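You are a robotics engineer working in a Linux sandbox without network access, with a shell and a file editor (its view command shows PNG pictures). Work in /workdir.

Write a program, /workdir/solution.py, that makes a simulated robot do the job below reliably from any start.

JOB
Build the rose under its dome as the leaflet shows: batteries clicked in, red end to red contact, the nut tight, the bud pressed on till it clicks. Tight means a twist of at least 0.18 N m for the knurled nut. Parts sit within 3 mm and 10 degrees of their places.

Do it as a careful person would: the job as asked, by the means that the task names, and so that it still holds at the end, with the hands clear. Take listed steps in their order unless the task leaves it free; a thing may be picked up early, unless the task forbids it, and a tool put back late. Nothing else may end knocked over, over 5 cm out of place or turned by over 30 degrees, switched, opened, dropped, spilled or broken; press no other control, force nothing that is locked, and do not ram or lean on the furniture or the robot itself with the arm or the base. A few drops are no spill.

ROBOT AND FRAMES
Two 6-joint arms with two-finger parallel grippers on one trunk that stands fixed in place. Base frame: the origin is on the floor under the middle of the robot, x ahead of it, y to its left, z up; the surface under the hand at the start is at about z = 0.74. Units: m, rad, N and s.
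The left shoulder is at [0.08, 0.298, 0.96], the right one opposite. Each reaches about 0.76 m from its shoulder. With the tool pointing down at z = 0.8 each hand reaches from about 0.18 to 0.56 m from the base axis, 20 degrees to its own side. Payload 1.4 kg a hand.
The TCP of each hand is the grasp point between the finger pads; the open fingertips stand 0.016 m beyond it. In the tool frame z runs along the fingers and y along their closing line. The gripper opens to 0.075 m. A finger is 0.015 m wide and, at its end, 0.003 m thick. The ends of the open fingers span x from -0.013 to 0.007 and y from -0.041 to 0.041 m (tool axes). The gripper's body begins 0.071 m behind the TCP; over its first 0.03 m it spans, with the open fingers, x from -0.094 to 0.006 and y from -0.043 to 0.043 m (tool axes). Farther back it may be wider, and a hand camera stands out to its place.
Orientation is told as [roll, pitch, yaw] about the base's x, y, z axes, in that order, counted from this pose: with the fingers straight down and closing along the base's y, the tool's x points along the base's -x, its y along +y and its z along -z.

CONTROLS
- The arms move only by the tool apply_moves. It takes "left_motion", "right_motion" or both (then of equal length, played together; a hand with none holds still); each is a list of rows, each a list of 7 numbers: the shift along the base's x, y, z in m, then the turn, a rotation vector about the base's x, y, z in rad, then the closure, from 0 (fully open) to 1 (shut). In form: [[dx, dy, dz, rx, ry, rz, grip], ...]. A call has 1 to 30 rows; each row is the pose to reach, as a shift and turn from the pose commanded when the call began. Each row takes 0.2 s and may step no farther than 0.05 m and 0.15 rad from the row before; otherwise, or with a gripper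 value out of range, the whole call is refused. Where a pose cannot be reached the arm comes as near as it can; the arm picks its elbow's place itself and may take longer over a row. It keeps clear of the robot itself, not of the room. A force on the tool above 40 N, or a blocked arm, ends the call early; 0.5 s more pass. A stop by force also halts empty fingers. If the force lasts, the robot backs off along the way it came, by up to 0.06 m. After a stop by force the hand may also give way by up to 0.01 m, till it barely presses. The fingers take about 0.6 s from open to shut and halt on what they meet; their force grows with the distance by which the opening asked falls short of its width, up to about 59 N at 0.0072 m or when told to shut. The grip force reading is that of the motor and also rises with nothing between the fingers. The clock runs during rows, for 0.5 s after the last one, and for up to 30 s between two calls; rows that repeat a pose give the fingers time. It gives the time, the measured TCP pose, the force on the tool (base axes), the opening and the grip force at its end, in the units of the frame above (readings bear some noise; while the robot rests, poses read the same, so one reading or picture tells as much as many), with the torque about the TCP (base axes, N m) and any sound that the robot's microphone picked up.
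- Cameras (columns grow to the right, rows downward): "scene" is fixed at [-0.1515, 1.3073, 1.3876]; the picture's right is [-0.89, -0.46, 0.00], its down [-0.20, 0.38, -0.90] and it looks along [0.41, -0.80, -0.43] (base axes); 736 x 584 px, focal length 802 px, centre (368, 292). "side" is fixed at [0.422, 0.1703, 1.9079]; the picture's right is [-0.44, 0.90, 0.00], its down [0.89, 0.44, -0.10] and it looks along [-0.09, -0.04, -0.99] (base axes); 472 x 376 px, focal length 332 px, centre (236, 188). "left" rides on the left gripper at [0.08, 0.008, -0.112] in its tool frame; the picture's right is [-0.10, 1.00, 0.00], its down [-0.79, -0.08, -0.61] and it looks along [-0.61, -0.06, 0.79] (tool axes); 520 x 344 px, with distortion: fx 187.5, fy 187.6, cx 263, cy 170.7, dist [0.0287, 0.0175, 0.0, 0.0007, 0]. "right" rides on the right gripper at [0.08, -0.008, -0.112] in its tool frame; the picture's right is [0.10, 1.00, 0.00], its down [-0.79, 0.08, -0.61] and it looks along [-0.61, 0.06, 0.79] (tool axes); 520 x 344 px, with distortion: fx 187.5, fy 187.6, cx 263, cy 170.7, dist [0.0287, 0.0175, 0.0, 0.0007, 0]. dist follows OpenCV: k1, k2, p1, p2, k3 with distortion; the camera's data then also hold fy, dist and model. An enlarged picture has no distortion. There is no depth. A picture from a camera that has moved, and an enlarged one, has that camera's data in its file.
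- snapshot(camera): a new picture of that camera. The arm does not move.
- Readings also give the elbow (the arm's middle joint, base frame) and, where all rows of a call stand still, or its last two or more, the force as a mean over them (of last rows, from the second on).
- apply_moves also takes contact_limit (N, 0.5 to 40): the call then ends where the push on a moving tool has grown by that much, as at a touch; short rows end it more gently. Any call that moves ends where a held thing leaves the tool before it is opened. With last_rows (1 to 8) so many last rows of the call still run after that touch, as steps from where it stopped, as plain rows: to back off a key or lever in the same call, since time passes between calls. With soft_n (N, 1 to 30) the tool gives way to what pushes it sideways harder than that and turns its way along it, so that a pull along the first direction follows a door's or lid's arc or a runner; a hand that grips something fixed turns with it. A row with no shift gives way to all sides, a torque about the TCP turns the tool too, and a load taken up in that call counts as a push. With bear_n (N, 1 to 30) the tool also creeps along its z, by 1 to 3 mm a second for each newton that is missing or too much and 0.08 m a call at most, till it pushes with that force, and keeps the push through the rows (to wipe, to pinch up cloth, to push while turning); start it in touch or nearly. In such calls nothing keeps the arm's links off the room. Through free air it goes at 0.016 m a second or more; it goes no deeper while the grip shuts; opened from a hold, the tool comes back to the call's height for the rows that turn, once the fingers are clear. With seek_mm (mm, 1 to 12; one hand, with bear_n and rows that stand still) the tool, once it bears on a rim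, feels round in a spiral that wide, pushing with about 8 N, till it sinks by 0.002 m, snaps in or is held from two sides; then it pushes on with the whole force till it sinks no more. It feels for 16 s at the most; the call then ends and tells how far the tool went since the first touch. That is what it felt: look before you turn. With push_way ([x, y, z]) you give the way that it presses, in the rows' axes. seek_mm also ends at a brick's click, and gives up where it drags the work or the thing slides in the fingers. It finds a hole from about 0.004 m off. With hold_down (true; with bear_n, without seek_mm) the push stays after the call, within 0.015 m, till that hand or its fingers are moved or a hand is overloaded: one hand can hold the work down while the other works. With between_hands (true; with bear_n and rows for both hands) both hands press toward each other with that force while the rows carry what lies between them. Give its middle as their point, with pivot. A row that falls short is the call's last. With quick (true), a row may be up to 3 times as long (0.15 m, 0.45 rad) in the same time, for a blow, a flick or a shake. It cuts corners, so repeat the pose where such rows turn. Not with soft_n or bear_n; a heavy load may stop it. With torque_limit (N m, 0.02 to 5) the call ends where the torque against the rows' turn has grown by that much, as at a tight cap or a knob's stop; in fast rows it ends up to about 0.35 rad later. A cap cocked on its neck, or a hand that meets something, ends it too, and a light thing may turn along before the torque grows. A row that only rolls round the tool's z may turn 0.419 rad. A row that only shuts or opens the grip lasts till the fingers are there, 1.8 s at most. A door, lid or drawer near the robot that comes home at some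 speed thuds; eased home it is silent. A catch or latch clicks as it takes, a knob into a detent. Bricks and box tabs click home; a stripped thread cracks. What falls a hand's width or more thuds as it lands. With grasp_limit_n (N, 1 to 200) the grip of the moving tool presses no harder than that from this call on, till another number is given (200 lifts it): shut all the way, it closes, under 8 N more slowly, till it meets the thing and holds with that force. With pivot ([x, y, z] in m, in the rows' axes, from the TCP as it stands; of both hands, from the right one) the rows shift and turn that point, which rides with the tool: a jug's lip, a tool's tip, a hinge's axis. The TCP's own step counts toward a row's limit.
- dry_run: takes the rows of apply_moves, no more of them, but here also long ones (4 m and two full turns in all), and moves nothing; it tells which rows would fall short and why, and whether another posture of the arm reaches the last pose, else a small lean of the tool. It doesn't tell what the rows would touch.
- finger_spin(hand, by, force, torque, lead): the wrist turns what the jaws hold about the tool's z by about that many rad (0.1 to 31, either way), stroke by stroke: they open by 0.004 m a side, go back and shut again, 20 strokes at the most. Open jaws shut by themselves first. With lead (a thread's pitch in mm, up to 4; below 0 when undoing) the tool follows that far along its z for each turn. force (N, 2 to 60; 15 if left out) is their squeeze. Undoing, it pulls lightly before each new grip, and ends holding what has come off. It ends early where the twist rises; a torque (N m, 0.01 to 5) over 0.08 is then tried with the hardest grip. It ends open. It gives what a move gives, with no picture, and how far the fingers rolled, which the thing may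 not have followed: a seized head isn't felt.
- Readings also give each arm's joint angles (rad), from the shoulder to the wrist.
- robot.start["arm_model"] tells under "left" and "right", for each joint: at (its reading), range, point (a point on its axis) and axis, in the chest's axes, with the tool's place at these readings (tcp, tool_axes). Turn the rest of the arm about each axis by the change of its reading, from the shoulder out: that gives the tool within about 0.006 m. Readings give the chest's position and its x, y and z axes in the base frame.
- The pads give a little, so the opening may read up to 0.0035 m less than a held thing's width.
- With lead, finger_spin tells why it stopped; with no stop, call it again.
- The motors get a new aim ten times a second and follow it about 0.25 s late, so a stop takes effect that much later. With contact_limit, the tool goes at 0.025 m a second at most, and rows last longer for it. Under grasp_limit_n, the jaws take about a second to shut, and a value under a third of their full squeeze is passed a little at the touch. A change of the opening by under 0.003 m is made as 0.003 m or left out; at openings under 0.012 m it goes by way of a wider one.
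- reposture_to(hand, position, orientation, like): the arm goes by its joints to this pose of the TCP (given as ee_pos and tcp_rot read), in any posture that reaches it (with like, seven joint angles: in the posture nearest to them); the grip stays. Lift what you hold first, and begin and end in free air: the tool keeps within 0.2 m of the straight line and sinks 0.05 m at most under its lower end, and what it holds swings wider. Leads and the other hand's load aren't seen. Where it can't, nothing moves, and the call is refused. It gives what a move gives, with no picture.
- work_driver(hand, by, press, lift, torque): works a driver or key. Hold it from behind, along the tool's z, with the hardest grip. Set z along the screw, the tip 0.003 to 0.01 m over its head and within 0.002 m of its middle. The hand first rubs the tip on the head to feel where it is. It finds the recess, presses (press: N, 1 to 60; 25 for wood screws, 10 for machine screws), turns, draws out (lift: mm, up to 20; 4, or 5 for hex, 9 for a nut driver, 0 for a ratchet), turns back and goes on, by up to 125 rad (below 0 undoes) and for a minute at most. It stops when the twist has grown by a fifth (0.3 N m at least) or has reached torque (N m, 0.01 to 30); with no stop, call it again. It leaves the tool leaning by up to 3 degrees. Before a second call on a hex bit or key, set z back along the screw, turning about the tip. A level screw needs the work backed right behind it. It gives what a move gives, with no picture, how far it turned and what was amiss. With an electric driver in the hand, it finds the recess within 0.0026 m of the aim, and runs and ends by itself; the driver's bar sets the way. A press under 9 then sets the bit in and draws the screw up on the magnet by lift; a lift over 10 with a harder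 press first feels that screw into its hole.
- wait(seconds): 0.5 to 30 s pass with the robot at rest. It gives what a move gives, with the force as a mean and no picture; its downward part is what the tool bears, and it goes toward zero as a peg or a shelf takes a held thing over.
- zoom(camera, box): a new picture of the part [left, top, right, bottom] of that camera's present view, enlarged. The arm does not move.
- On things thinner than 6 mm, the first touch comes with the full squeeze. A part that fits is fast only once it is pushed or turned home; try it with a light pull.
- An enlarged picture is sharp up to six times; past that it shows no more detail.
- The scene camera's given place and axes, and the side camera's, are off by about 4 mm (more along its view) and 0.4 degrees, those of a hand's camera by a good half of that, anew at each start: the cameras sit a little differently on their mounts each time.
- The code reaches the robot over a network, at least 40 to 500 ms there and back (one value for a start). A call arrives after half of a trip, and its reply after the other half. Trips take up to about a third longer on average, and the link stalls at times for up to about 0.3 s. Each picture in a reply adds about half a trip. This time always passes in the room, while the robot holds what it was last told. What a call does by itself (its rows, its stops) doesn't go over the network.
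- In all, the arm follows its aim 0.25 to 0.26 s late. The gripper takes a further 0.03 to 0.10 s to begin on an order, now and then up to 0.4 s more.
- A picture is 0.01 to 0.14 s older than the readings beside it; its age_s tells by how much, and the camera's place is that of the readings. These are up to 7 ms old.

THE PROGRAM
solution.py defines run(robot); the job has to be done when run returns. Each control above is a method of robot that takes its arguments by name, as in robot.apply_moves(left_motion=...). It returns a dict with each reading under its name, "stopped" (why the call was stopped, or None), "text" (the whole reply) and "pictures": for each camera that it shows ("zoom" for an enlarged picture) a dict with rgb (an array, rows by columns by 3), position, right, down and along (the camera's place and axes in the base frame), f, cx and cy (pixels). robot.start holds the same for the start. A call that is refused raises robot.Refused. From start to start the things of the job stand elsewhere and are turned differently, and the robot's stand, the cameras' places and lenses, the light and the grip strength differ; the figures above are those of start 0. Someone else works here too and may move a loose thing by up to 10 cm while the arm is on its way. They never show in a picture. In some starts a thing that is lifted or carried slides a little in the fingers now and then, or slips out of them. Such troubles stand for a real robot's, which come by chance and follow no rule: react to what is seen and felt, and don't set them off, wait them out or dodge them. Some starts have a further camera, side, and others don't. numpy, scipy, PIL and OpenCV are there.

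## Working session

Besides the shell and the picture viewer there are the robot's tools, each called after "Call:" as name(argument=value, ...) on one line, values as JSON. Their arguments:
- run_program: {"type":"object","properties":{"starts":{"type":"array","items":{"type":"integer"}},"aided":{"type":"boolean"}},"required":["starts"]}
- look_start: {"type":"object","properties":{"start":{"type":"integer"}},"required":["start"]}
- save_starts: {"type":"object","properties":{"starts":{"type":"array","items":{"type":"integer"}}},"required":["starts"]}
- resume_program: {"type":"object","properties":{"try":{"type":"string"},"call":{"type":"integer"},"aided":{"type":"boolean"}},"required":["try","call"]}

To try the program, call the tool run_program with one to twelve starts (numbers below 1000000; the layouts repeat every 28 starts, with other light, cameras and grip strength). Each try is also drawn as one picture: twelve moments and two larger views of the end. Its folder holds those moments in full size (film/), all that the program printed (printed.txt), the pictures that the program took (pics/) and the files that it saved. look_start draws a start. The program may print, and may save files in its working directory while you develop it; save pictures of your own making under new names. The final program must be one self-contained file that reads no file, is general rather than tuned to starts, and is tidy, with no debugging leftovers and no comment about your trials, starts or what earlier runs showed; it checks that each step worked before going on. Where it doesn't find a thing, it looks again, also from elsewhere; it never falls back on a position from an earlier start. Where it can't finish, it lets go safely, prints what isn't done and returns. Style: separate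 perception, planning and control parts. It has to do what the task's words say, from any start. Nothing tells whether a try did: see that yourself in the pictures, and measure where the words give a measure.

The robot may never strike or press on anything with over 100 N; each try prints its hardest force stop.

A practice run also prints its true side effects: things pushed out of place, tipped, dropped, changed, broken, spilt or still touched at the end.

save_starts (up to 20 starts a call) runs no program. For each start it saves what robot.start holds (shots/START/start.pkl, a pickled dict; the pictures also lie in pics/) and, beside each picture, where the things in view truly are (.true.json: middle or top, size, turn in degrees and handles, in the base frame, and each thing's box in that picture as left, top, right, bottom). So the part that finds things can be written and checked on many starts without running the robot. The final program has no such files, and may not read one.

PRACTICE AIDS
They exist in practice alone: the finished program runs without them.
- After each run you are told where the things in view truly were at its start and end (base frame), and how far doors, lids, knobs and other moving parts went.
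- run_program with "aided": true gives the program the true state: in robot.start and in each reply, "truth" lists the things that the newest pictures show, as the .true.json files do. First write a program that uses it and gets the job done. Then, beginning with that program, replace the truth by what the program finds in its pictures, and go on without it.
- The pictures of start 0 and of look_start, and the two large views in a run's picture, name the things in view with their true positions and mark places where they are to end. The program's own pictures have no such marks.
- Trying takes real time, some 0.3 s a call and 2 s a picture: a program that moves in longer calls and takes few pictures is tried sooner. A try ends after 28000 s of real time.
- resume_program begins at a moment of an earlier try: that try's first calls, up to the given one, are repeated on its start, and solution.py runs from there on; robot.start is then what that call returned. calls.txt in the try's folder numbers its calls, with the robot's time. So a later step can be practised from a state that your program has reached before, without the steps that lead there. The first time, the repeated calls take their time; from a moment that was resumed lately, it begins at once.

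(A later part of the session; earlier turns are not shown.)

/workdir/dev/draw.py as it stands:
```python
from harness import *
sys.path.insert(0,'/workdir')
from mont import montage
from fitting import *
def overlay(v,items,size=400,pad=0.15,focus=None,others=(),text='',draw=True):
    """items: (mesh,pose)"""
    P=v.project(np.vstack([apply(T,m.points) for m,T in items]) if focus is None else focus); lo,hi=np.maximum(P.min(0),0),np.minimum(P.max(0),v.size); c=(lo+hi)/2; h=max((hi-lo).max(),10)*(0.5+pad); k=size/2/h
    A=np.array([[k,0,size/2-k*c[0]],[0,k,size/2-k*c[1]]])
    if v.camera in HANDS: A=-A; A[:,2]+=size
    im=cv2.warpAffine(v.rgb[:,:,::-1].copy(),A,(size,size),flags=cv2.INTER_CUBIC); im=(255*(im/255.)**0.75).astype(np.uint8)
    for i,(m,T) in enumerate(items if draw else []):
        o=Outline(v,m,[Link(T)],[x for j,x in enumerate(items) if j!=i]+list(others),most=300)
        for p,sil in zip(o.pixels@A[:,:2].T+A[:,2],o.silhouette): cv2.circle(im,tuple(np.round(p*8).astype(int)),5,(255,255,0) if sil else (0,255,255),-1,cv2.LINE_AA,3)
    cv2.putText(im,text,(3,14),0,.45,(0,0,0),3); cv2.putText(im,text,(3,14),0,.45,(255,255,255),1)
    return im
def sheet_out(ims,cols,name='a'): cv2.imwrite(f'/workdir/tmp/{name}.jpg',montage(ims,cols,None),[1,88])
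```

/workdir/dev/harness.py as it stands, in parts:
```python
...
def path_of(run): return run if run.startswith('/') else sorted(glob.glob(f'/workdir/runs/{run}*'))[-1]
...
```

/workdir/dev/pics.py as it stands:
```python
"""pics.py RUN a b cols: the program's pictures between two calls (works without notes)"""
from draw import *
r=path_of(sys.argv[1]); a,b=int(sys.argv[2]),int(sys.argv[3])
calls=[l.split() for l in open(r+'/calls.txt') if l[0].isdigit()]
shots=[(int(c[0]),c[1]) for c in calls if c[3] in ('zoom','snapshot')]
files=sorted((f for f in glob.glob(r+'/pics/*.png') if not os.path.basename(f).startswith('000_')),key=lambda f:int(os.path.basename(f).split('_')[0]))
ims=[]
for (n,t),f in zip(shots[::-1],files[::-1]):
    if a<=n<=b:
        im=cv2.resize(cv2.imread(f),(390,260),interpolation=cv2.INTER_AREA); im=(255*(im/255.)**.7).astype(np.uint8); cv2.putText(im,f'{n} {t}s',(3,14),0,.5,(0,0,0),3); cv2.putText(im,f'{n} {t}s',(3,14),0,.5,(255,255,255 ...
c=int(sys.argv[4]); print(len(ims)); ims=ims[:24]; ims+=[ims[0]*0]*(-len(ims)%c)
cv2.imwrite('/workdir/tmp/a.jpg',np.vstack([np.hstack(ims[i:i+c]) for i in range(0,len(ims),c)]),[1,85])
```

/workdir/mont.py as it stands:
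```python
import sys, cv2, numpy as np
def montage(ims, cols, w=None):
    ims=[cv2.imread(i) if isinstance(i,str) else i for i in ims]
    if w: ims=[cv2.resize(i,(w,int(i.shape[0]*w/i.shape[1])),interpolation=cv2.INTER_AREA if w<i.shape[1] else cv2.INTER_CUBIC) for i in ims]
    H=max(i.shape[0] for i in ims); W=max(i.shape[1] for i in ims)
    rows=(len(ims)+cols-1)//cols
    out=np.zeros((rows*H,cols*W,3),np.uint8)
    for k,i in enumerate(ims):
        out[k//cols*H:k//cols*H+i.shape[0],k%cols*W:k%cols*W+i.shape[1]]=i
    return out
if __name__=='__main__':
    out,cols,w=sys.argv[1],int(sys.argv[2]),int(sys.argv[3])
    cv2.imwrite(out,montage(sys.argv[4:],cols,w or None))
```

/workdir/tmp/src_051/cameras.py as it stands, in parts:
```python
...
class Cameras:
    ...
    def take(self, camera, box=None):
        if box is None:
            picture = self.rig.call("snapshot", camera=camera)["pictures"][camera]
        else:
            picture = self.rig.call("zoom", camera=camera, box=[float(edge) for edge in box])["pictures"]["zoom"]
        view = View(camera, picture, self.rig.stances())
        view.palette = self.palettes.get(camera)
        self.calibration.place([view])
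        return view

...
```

View /workdir/tmp/a.jpg

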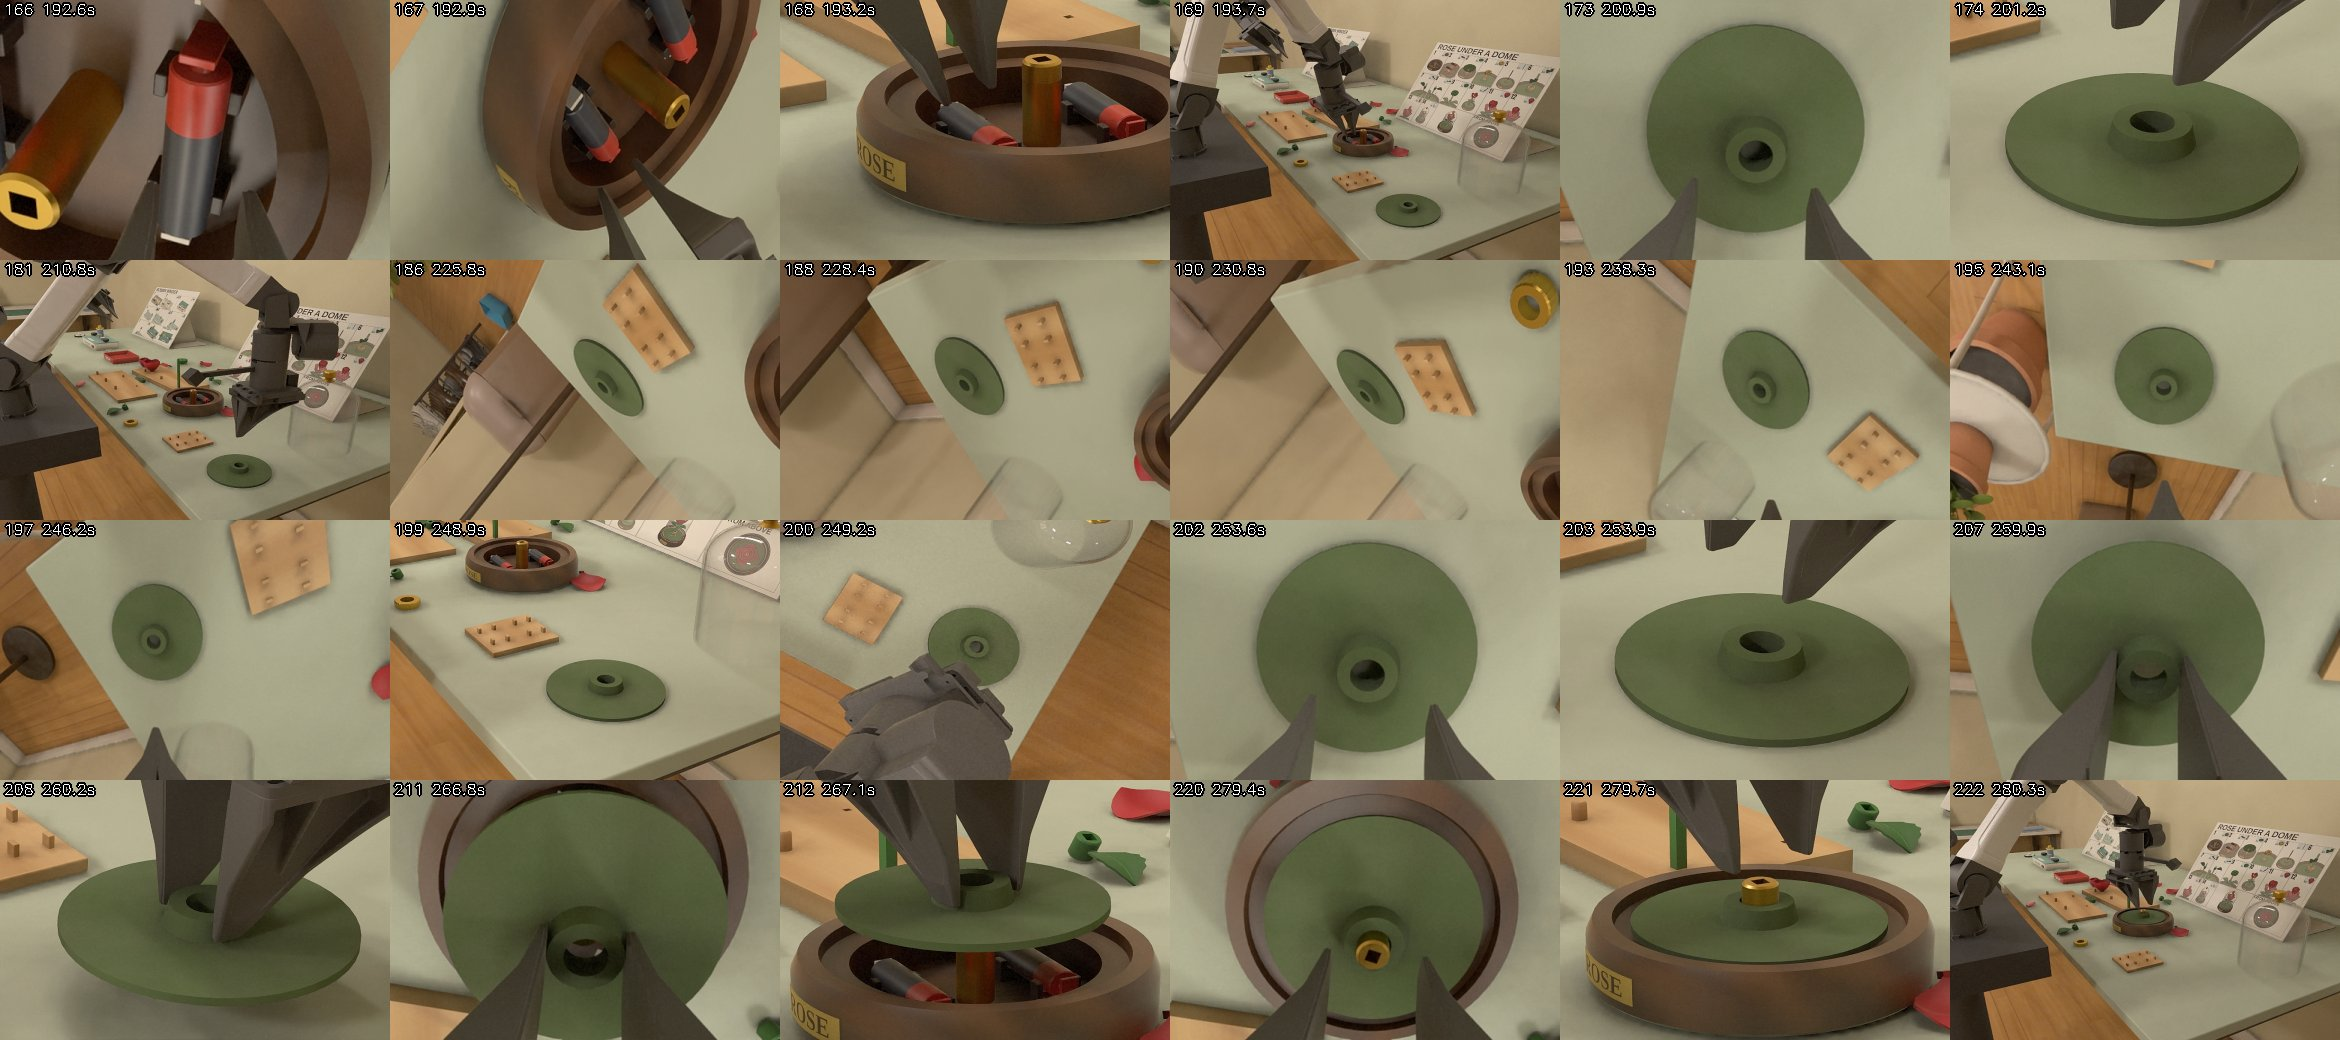

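```bash
cd /workdir && wc -l src/*.py && cat src/job.py
```

```text
    91 src/armmodel.py
   249 src/bench.py
   223 src/calibration.py
    74 src/cameras.py
   152 src/collision.py
    55 src/colours.py
   251 src/control.py
   230 src/fitter.py
   181 src/fitting.py
   106 src/geometry.py
   212 src/grasps.py
   297 src/job.py
   106 src/kinematics.py
    56 src/leaflet.py
   104 src/meshes.py
   469 src/planner.py
    51 src/robotshape.py
   135 src/scout.py
   148 src/screwing.py
   165 src/shapes.py
   195 src/sight.py
   257 src/skills.py
   268 src/spotting.py
    69 src/survey.py
   126 src/views.py
  4270 total
import collections
import numpy as np
from geometry import *
from kinematics import *
from shapes import *
from calibration import *
from control import *
from cameras import *
from leaflet import *
from planner import *
from survey import *
from sight import *
from skills import *
from fitter import *
from screwing import *
from scout import *

# ----------------------------------------------------------------------------
# The leaflet's steps in turn, each checked and tried again if need be.
# ----------------------------------------------------------------------------
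TRIES, MOST_SECONDS = 20, 3600


class Job:
    def __init__(self, robot):
        calibration = Calibration()
        self.rig, self.models = Rig(robot, calibration.arms), calibration.arms
        cameras = Cameras(self.rig, calibration)
        self.bench = first_look(self.rig, cameras)
        self.sight = Sight(self.rig, cameras, self.bench)
        self.hands = Hands(self.rig, self.sight, self.bench)
        self.scout = Scout(self.hands)
        self.fitted, self.done, self.strays = {}, set(), []

    def planner(self, thing, step):
        return Planner(self.models, self.bench, thing, step)

    def on_base(self, thing):
        return np.linalg.norm((thing.middle - self.bench.of(BASE)[0].middle)[:2]) < 0.07

    def fell_home(self, step, thing):
        """Whether a part that was lost over the base is seen in or just off its seat; it is then booked as it lies."""
        if thing.kind is not step.kind or step.name in self.fitted or not self.bench.of(BASE) or not self.on_base(thing):
            return False
        base, lost = self.bench.of(BASE)[0], thing.pose
        seats, views = step.seat @ thing.kind.turns, self.scout.views_of_base()
        thing.place = seats[turn_angles(base.pose @ seats, lost).argmin()]
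        thing.put_on(self.bench.of(step.target)[0], base.pose @ thing.place)
        self.fitted[step.name] = thing
        look, seated = self.inspect(step, views)
        seen = look.agreement(thing) > LIKELY
        if not seated:
            self.unfit(step.name, thing.holder.pose @ look.links[thing].pose if seen else lost)
        self.bench.things += [thing] * seen
        return seen

    def take_stock(self, step):
        """Finds again whatever has been moved or lost, and what is needed for a step."""
        self.strays += [thing for thing in self.scout.moved_things() if thing not in self.strays]
        while self.strays:
            thing = self.strays.pop()
            if thing in self.bench.things and thing.holder is None:
                self.scout.search(thing.kind, thing, lambda: self.fell_home(step, thing))
        for needed in (BASE, step.kind):
            if self.bench.lacks(needed) and not self.scout.search(needed):
                raise Trouble(f"the {needed.name} is not to be found")

    def hems_in(self, other, thing, step):
        """Whether a part could be picked up if another one beside it were gone."""
        if other is thing or np.linalg.norm(other.middle - thing.middle) > other.kind.mesh.radius + 0.17:
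            return False
        planner = Planner(self.models, self.bench.without(other), thing, step)
        return bool(planner.pick(thing.pose) or planner.make_do(thing.pose))

    def make_room(self, things, step):
        """The planner of a part that hems in one of these, and its move; or None."""
        for kind, later in {later.kind: later for later in self.steps_left()}.items():
            for other in self.bench.loose(kind):
                if any(self.hems_in(other, thing, step) for thing in things):
                    planner = self.planner(other, later)
                    if move := planner.pick(other.pose):
                        return planner, move
        return None

    def plan_pick(self, step):
        """The planner of the handiest part for a step, and its move. One that lies amiss on the base comes first.

        Proper grasps go before good makeshifts, those before making room, and that before poor ones;
        a way that has failed twice goes last.
        """
        things = self.bench.loose(step.kind)
        planners = [self.planner(thing, step) for thing in list(filter(self.on_base, things)) or things]
        ways = [Planner.pick, Planner.make_do, Planner.drag, Planner.snatch]
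        for rank in range(len(ways)):
            plans = [(planner, move) for planner in planners
                     if (move := ways[(rank + len(planner.thing.failures) // 2) % len(ways)](planner, planner.thing.pose))]
            if plans:
                return min(plans, key=lambda plan: plan[1].cost + len(plan[0].thing.failures))
            if rank == 1 and (plan := self.make_room(things, step)):
                return plan
        raise Missing(things[0], "cannot be picked up")

    def pick_up(self, step):
        for _ in range(6):
            planner, move = self.plan_pick(step)
            thing, spin = planner.thing, inverse(planner.thing.pose) @ move.part
            note("PLAN", step.name, move.hand, "%.1f" % move.cost, lean_of(move.tool) / DEG + 1, "w", move.grasp.width, "makeshift" * (move.grasp not in planner.grasps), move.shift)  # dev
            thing.failures += (move.tool,)
            look = self.hands.approach(thing, move)
            confirmed = planner.confirm(move, thing.pose @ spin)
            if confirmed and move.shift is None:
                return self.hands.pick(thing, confirmed, look, max(LIFT, step.entry * self.on_base(thing)))
            if confirmed:
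                self.hands.drag(thing, confirmed, look, move.shift)
        raise Trouble(f"there is no room for the fingers at the {step.kind.name}")

    def fetch(self, step):
        """Gets a part into a hand that can seat it; gives the part and that hand's move."""
        for _ in range(7):
            if not any(map(self.hands.load, HANDS)):
                self.pick_up(step)
            thing = next(filter(None, map(self.hands.load, HANDS)))
            planner, hand, held = self.planner(thing, step), thing.holder.hand, self.hands.held(thing)
            firm = thing.kind in (PETAL, LEAF) or self.hands.grasp in planner.grasps
            if thing.kind is not step.kind:
                self.put_away(step)
            elif (move := planner.seat(hand, held)) and not planner.outdone(move):
                note("seat", "%.1f" % move.cost, np.arccos(-move.tool[2, 2]) / DEG + 1, move.release)  # dev
                return thing, move
            elif firm and (move := planner.handover(hand, held)):
                self.hands.hand_over(thing, move)
            elif move := planner.stage(hand, held):
                note("stage", move.part[:3, 3])  # dev
                self.hands.set_down(thing, move)
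            elif move := planner.turn_over(hand, held):
                note("turn over")  # dev
                self.hands.hand_over(thing, move)
            else:
                self.put_away(step)
        raise Trouble(f"no hand can seat the {step.name}")

    def inspect(self, step, views):
        """Looks for a part in and above its seat; gives the look, and whether it has the part in the seat."""
        thing = self.fitted[step.name]
        seat = inverse(thing.holder.place) @ thing.place
        higher = [shifted(seat, height * UP) for height in np.arange(6 * MM, step.mouth + 6 * MM, 6 * MM)]
        doubts = {**neighbour_doubts(self.bench, thing.holder, thing.middle), thing: loose(thing.kind, 2.5 * MM, 4 * DEG)}
        look = self.sight.locate(views, thing, doubts, higher)
        found = look.links[thing].pose
        miss = apply(found, thing.kind.mesh.middle) - apply(seat, thing.kind.mesh.middle)
        note("raw", miss)  # dev
        miss[2] -= np.clip(miss[2], 0, 0 if thing.clicked else step.leeway)
        near = np.linalg.norm(miss[:2]) < step.tolerance and abs(miss[2]) < 3.5 * MM
        lean = turn_angles(found, seat) if thing.kind.symmetry in (1, 4) else np.arccos(min(1, found[:3, 2] @ seat[:3, 2]))
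        note("CHECK", look, thing, thing.holder, miss, "%.0f" % (lean / DEG))  # dev
        return look, look.agreement(thing) > LIKELY and near and lean < 10 * DEG

    def unfit(self, name, transform):
        """Counts a part as loose again."""
        thing = self.fitted.pop(name)
        thing.put_on(None, transform)
        thing.clicked = False
        self.done.discard(name)
        return thing

    def audit(self, views):
        """Strikes off the parts that these views show to be gone from their seats."""
        for name, thing in reversed(list(self.fitted.items())):
            look = self.sight.examine(views, built_doubts(thing))
            share, count = look.fit.agreement(look.links[thing])
            note("audit", name, "%.2f" % share, count)  # dev
            if share < 0.25 and count > 150 and not any(other.holder is thing for other in self.fitted.values()):
                self.strays.append(self.unfit(name, thing.pose))

    def check(self, step, hand):
        """Makes sure that a part that was let go is in its seat; one that is seen nowhere else is taken to be."""
        thing = self.fitted[step.name]
        marks, points = marks_on(thing), box(thing.middle, thing.kind.mesh.radius + 0.01)
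        look, seated = self.inspect(step, self.sight.pictures(hand, marks, points, 2))
        if not seated:
            views = self.scout.views_round(marks, box(thing.middle, thing.kind.mesh.radius + 0.03), 2)
            look, seated = self.inspect(step, views)
        if seated:
            look.adopt()
        elif look.misplaced(thing):
            raise Missing(self.bench.of(BASE)[0])
        elif look.agreement(thing) > LIKELY:
            self.unfit(step.name, thing.holder.pose @ look.links[thing].pose)
        else:
            self.audit(views)
            if step.name in self.fitted and self.scout.lies_elsewhere(thing):
                self.bench.things.remove(self.unfit(step.name, thing.pose))
        if step.name not in self.fitted:
            raise Trouble("it is not in its seat")

    def recover(self, step):
        """Gets the hands clear after trouble, and finds out whether they still hold anything."""
        for hand in HANDS:
            thing, arm = self.hands.load(hand), self.rig.arms[hand]
            gripping = arm.closure == 1 and arm.width > EMPTY
            if gripping and not thing:
                self.rig.open_to(hand, arm.width + 12 * MM)
            if gripping or thing:
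                self.hands.rise(hand, 0.04)
            self.rig.regain(hand)
            if thing and not self.hands.check_hold(thing):
                self.put_away(step)
                raise Missing(thing)

    def put_away(self, step):
        for thing in filter(None, map(self.hands.load, HANDS)):
            move = self.planner(thing, step).put_away(thing.holder.hand, self.hands.held(thing), thing.pose)
            if move:
                self.hands.set_down(thing, move)

    def click_in(self, step):
        thing = self.fitted[step.name]
        move = self.planner(thing, step).press()
        if not move:
            raise Trouble("no hand can press it home")
        note("poke", move.hand, "%.1f" % move.cost, np.arccos(-move.tool[2, 2]) / DEG + 1)  # dev
        press_home(self.hands, thing, move)
        self.check(step, move.hand)
        if not thing.clicked:
            raise Trouble("it does not click")

    def carry_out(self, step):
        hand = HANDS[0]
        if step.name not in self.fitted:
            thing, move = self.fetch(step)
            hand = move.hand
            (Covering if step.kind is DOME else Insertion)(self.hands, thing, step, self.bench.of(step.target)[0], move).run()
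            self.fitted[step.name] = thing
        self.check(step, hand)
        if step.kind is NUT and not Screwing(self.hands, self.fitted[step.name], self.bench.of(BASE)[0]).run():
            self.unfit(step.name, self.fitted[step.name].pose @ pose(2 * NUT.mesh.middle) @ at(pitch=180))
            raise Trouble("it finds no thread, so it is taken to lie upside down")
        if step.clicks and not self.fitted[step.name].clicked:
            self.click_in(step)
        self.done.add(step.name)
        self.rig.clicked = False

    def steps_left(self):
        return [step for step in STEPS if step.name not in self.done]

    def next_step(self):
        steps = self.steps_left()
        alike = [step for step in steps if step.kind is steps[0].kind]
        begun = [step for step in alike if step.name in self.fitted]
        if begun:
            return begun[0]
        if steps[0].kind in IN_ANY_ORDER and self.bench.of(BASE):
            return hardest_first(self.models, self.bench, alike)[0]
        return steps[0]

    def stand_down(self, step):
        """Sets down what is held and takes the hands clear."""
        for action in (lambda: self.put_away(step), *[lambda hand=hand: self.hands.park(hand) for hand in HANDS]):
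            try:
                action()
            except Exception as trouble:
                print(trouble)

    def run(self):
        failures, step, troubled = collections.Counter(), None, False
        while self.steps_left() and max(failures.values(), default=0) < TRIES and self.rig.time < MOST_SECONDS:
            try:
                if troubled:
                    self.recover(step)
                step = self.next_step()
                self.take_stock(step)
                self.carry_out(step)
                troubled = False
                checkpoint(self, step)  # dev
            except Exception as trouble:
                print(f"{step.name}: {trouble}")
                isinstance(trouble, Trouble) or print(__import__("traceback").format_exc())  # dev
                note("TROUBLE", str(trouble))  # dev
                self.strays += [trouble.thing] if isinstance(trouble, Missing) else []
                failures[step.name] += 1
                troubled = True
        self.stand_down(step)
        left = [step.name for step in self.steps_left()]
        print("Not done: " + ", ".join(left) if left else "The rose stands under its dome.")


def checkpoint(job, step):  # dev
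    pass  # dev


def run(robot):
    try:
        job = Job(robot)
    except Exception as trouble:
        print(f"Nothing is done, as the bench could not be surveyed: {trouble}")
    else:
        job.run()
```

```bash
cd /workdir && cat > dev/snaps.py <<'EOF'
"""snaps.py RUN x0 y0 x1 y1: crops of all scene snapshots"""
from draw import *
r=path_of(sys.argv[1]); x0,y0,x1,y1=map(int,sys.argv[2:6])
calls=[l.split() for l in open(r+'/calls.txt') if l[0].isdigit()]
shots=[(int(c[0]),c[1],c[3]) for c in calls if c[3] in ('zoom','snapshot')]
files=sorted((f for f in glob.glob(r+'/pics/*.png') if not os.path.basename(f).startswith('000_')),key=lambda f:int(os.path.basename(f).split('_')[0]))
ims=[]
for (n,t,k),f in zip(shots[::-1],files[::-1]):
    if 'scene' in f and k=='snapshot':
        im=cv2.imread(f)[y0:y1,x0:x1]; im=cv2.resize(im,None,fx=1.6,fy=1.6); im=(255*(im/255.)**.7).astype(np.uint8); cv2.putText(im,f'{n} {t}s',(3,14),0,.5,(0,0,0),3); cv2.putText(im,f'{n} {t}s',(3,14),0,.5,(255,255,255),1); ims.insert(0,im)
c=6; print(len(ims)); ims=ims[:30]; ims+=[ims[0]*0]*(-len(ims)%c)
cv2.imwrite('/workdir/tmp/a.jpg',np.vstack([np.hstack(ims[i:i+c]) for i in range(0,len(ims),c)]),[1,85])
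EOF
cd dev && python3 snaps.py 051_start215 280 240 480 380
```

```text
19
```

View /workdir/tmp/a.jpg

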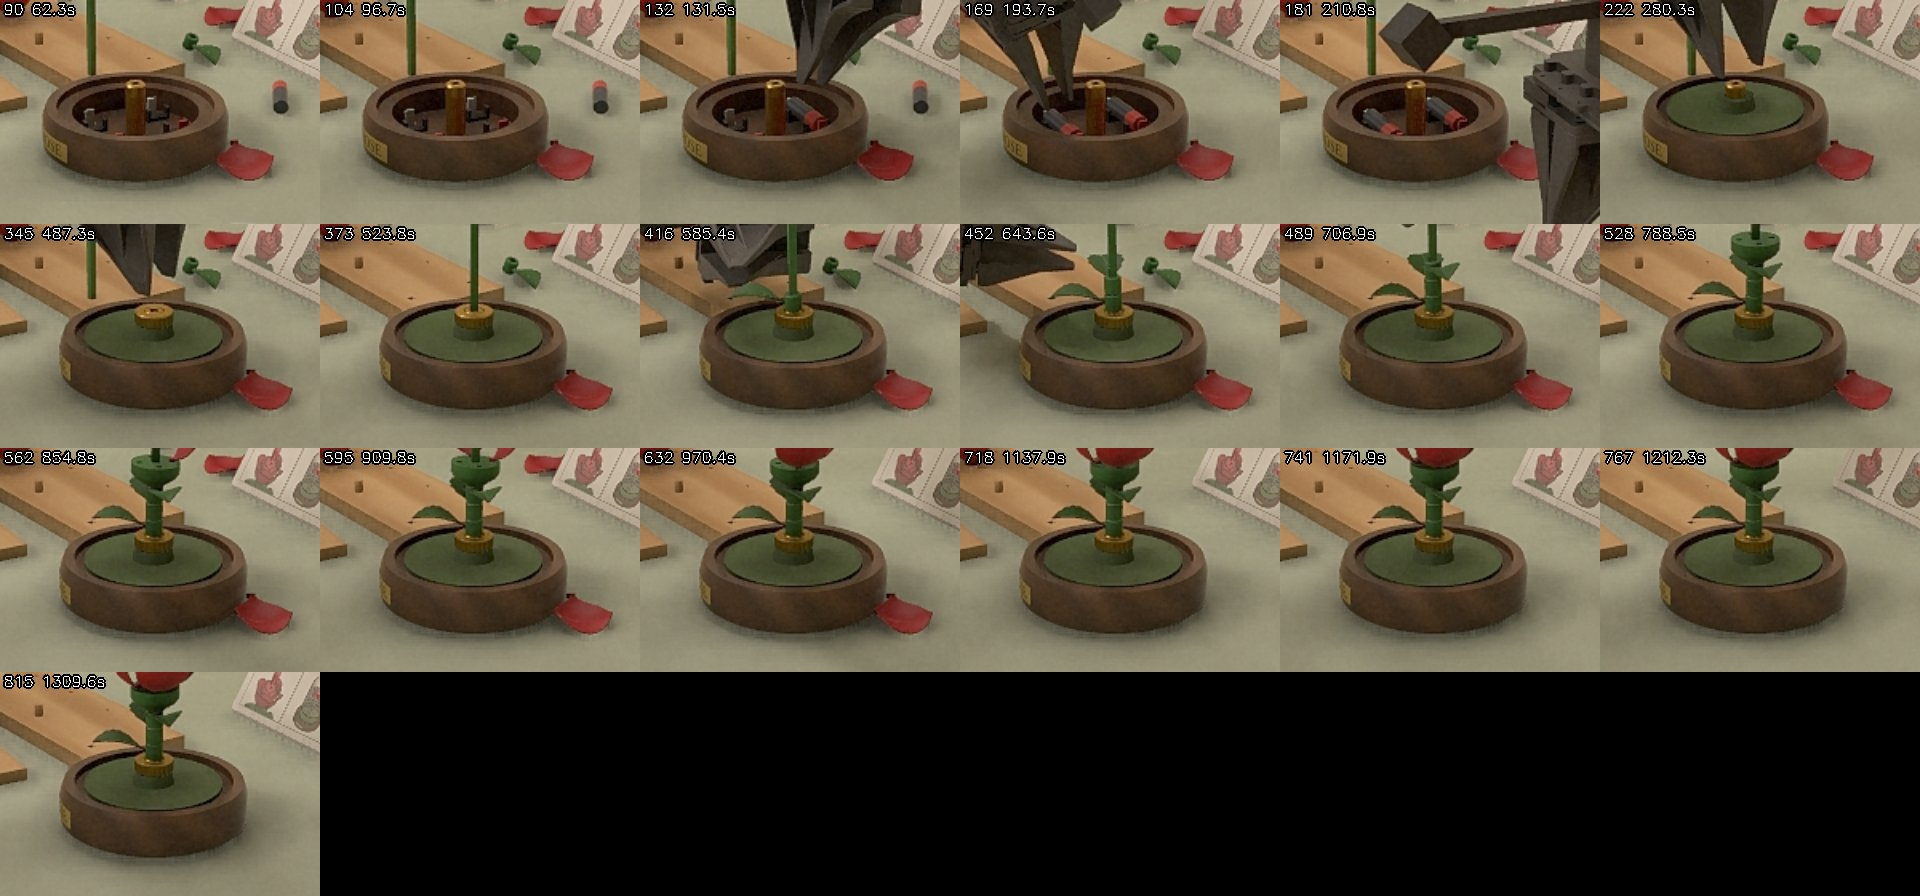

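```bash
cd /workdir && cat src/screwing.py; awk '$2>345 && $2<490' runs/051_start215/calls.txt | awk '{printf "%s:%s:%s ", $1,$2,substr($4,1,5)}'; echo; cd dev && python3 pics.py 051_start215 260 345 6
```

```text
import itertools
import numpy as np
from geometry import *
from kinematics import *
from armmodel import *
from shapes import *
from control import *
from collision import *
from grasps import *
from planner import *
from sight import *
from skills import *

# ----------------------------------------------------------------------------
# Turning the nut down its post.
# ----------------------------------------------------------------------------
SWEEP_STEP = 5 * DEG
NUT_OPENING, NUT_SEAT, NUT_TRAVEL, NUT_PITCH = np.array([43, 44.6, 4.4, 1.5]) * MM
HOLDING_PUSH, FIRM_TWIST, AMPLE_TWIST = 19, 0.27, 0.38


def spun(tool, centre, angles):
    """A tool pose turned clockwise about an upright axis by each of these angles."""
    return np.array([pose(centre) @ turn(UP, -angle) @ pose(-centre) @ tool for angle in angles])


class Screwing:
    def __init__(self, hands, nut, base):
        self.hands, self.rig, self.sight, self.nut, self.base = hands, hands.rig, hands.sight, nut, base
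        self.friction = 0.0

    def open_ways(self, model, tools):
        """Which of these poses an arm can take with the fingers open."""
        obstacles = Obstacles.of([thing.shape for thing in self.hands.bench.things if thing is not self.nut])
        joints = model.solve(tools)
        free = (model.slack(joints) > 0.08) & (model.slack(model.solve(backed(tools, 0.03))) > 0.02)
        if free.any():
            balls = arm_balls(model, joints[free], NUT_OPENING, fine=False)
            free[free] = (obstacles.room(balls, 5 * MM) > 0.5 * MM) & (table_room(balls) > 5 * MM)
        return free

    def best_stroke(self):
        """The arm, its grasp at the start of a stroke and the stroke's angle.

        The less the joints other than the wrist's roll have to sway, the less the base is dragged about.
        """
        strokes, angles = [], np.arange(0, 2 * np.pi, SWEEP_STEP)
        upright = pose(self.nut.pose[:3, 3])
        for arm, grasp in itertools.product(self.rig.arms.values(), across_axis(NUT, 31, [(7.5, 5)], range(-55, 20, 5))):
            tools = spun(upright @ grasp.pose, self.nut.middle, angles)
            free = np.tile(self.open_ways(arm.model, tools), 2)
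            lengths = [np.argmin(np.r_[free[first:], False]) - 1 for first in range(len(angles))]
            tools = np.roll(tools, -np.argmax(lengths), 0)[:max(lengths) + 1]
            if len(tools) > 3:
                sway = np.linalg.norm(np.diff(arm.model.solve(tools)[:, :5], axis=0), axis=1).mean() / SWEEP_STEP
                stroke = max(lengths) * SWEEP_STEP
                strokes.append((min(stroke, np.pi) - 2 * sway, arm, inverse(upright) @ tools[0], stroke))
        if not strokes:
            raise Trouble("no hand can turn the nut")
        return max(strokes, key=lambda entry: entry[0])[1:]

    def look(self, hand):
        views = self.sight.pictures(hand, marks_on(self.nut), box(self.base.middle, 0.08))
        look = self.sight.anchor(views, {self.base: STANDING, self.nut: spread([0.25 * MM, 0.25 * MM, 2 * MM], [DEG, DEG, 1e-4])})
        note("nut", look, self.nut, self.base, look.links[self.nut].pose[:3, 3])  # dev
        if look.agreement(self.nut) < 0.4:
            raise Trouble("the nut is not seen on its post")
        look.adopt()
        spin = hole_spin(views[0], self.base)
        note("spin %.0f" % (spin / DEG))  # dev
        if abs(spin) > 10 * DEG:
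            self.base.pose = self.base.pose @ turn(UP, spin)
        return look

    def twist(self, arm):
        """The torque with which the nut resists being turned clockwise, less what the joints' friction adds."""
        lever = arm.pose[:3, 3] - self.nut.middle
        return self.rig.reply[arm.hand + "_torque"][2] + np.cross(lever, self.rig.reply[arm.hand + "_force"])[2] - self.friction

    def idle(self, arm, start, stroke):
        """Learns what twist is read while the open fingers go round the nut."""
        twists = []
        for angle in np.array([1, 2, 3]) / 3 * min(stroke, 36 * DEG):
            self.swing(arm, start, [angle], 0)
            twists.append(self.twist(arm))
        note("idle", *["%.2f" % twist for twist in twists])  # dev
        self.friction = max(np.mean(twists), 0.04)
        self.swing(arm, start, np.linspace(angle, 0, 9), 0)

    def swing(self, arm, start, angles, push):
        """Takes the tool through these turns from the start, pushing down with this force."""
        path = arm.paced(arm.model.solve(spun(start, self.nut.middle, angles)), 1.0)
        self.rig.play({arm.hand: arm.commands(path, -push * UP)})

    @staticmethod
    def push(arm):
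        return -min(HOLDING_PUSH, MOST_GIVE / arm.model.give(arm.joints, UP)) * UP

    def tighten(self, arm, stroke):
        """Turns in small steps while the push keeps the base from spinning; gives the angle and the greatest twist."""
        start, done, twists = arm.pose, 0.0, np.zeros(1)
        self.rig.play({arm.hand: arm.commands([arm.joints] * 4, np.linspace(0.25, 1, 4)[:, None] * self.push(arm))})
        while done < stroke and max(twists) < AMPLE_TWIST and sum(twists > 0.15) + sum(twists > FIRM_TWIST) < 7:
            step = min((15 if done > 30 * DEG and max(twists) < 0.1 else 5) * DEG, stroke - done + 1e-6)
            tools = spun(start, self.nut.middle, done + step * np.array([0.5, 1, 1]))
            self.rig.play({arm.hand: arm.commands(arm.model.solve(tools), self.push(arm))})
            done += step
            twists = np.r_[twists, self.twist(arm)]
            slide = difference(arm.pose, tools[-1])[:3]
            note("turned %.0f twist %.2f" % (done / DEG, twists[-1]), slide, arm.width)  # dev
            if np.linalg.norm(slide[:2]) > 7 * MM:
                break
        self.rig.play({arm.hand: arm.commands([arm.joints] * 3, np.array([[0.6], [0.3], [0]]) * self.push(arm))})
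        return done, max(twists)

    def run(self):
        """Runs the nut down stroke by stroke, until it has withstood enough twist in more than one grip.

        Tells whether it has; if not, it spins freely at the post's foot.
        """
        arm, grasp, stroke = self.best_stroke()
        hand, twists, free, spun_in_vain = arm.hand, [], NUT_TRAVEL, 0.0
        note("stroke", hand, stroke / DEG, np.arccos(-grasp[2, 2]) / DEG + 1)  # dev
        self.hands.reach(hand, backed(pose(self.nut.pose[:3, 3]) @ grasp, 0.03), NUT_OPENING)
        for _ in range(int(12 * np.pi / stroke) + 8):
            goal = self.look(hand).correction(arm) @ pose(self.nut.pose[:3, 3]) @ grasp
            self.rig.glide(hand, goal)
            if not self.friction:
                self.idle(arm, goal, stroke)
            self.rig.trim(hand, goal, FINGERTIP * UP, 1.5 * MM)
            self.rig.shut(hand)
            done = min(stroke, (min(free, self.nut.local[2, 3] - NUT_SEAT) - 0.6 * MM) / NUT_PITCH * 2 * np.pi)
            if done > stroke / 2:
                free -= done * NUT_PITCH / (2 * np.pi)
                self.swing(arm, arm.pose, np.linspace(0, done, 40)[1:], 4)
                note("swung %.0f twist %.2f" % (done / DEG, self.twist(arm)))  # dev
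            else:
                done, twist = self.tighten(arm, stroke)
                twists.append(twist)
                spun_in_vain += done * (twist < FIRM_TWIST and self.nut.local[2, 3] < NUT_SEAT + 0.8 * MM)
            self.rig.open_to(hand, NUT_OPENING)
            tight = sum(twist > FIRM_TWIST for twist in twists) >= 2 or sum(twist > 0.2 for twist in twists) >= 4
            if tight or spun_in_vain > 3 * np.pi:
                self.hands.let_go(hand, self.nut, NUT_OPENING)
                self.look(hand)
                return tight
            self.swing(arm, goal, np.linspace(done, 0, 40), 0)
        raise Trouble("the nut does not get tight")
260:349.1:apply 261:350.5:apply 262:350.7:zoom 263:351.0:zoom 264:352.8:apply 265:353.9:apply 266:360.7:apply 267:362.0:apply 268:363.1:apply 269:369.8:apply 270:371.1:apply 271:371.4:zoom 272:371.7:zoom 273:373.5:apply 274:375.0:apply 275:376.1:apply 276:382.9:apply 277:384.2:apply 278:385.3:apply 279:392.0:apply 280:393.4:apply 281:393.6:zoom 282:393.9:zoom 283:395.7:apply 284:397.2:apply 285:398.8:apply 286:405.6:apply 287:406.9:apply 288:408.4:apply 289:415.1:apply 290:416.5:apply 291:416.7:zoom 292:417.0:zoom 293:418.8:apply 294:420.6:apply 295:422.2:apply 296:423.6:apply 297:424.9:apply 298:426.2:apply 299:427.5:apply 300:428.8:apply 301:430.1:apply 302:431.5:apply 303:432.8:apply 304:434.1:apply 305:435.4:apply 306:436.7:apply 307:438.0:apply 308:439.4:apply 309:440.7:apply 310:442.0:apply 311:443.3:apply 312:444.6:apply 313:445.9:apply 314:447.2:apply 315:448.6:apply 316:449.9:apply 317:450.8:apply 318:457.5:apply 319:458.8:apply 320:459.1:zoom 321:459.4:zoom 322:461.2:apply 323:462.3:apply 324:463.8:apply 325:465.1:apply 326:466.5:apply 327:467.8:apply 328:469.1:apply 329:470.4:apply 330:471.5:apply 331:473.5:apply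 332:473.7:zoom 333:474.0:zoom 334:475.8:apply 335:477.3:apply 336:478.4:apply 337:479.9:apply 338:481.2:apply 339:482.6:apply 340:483.7:apply 341:484.6:apply 342:486.3:apply 343:486.5:zoom 344:486.8:zoom 345:487.3:snaps 
15
```

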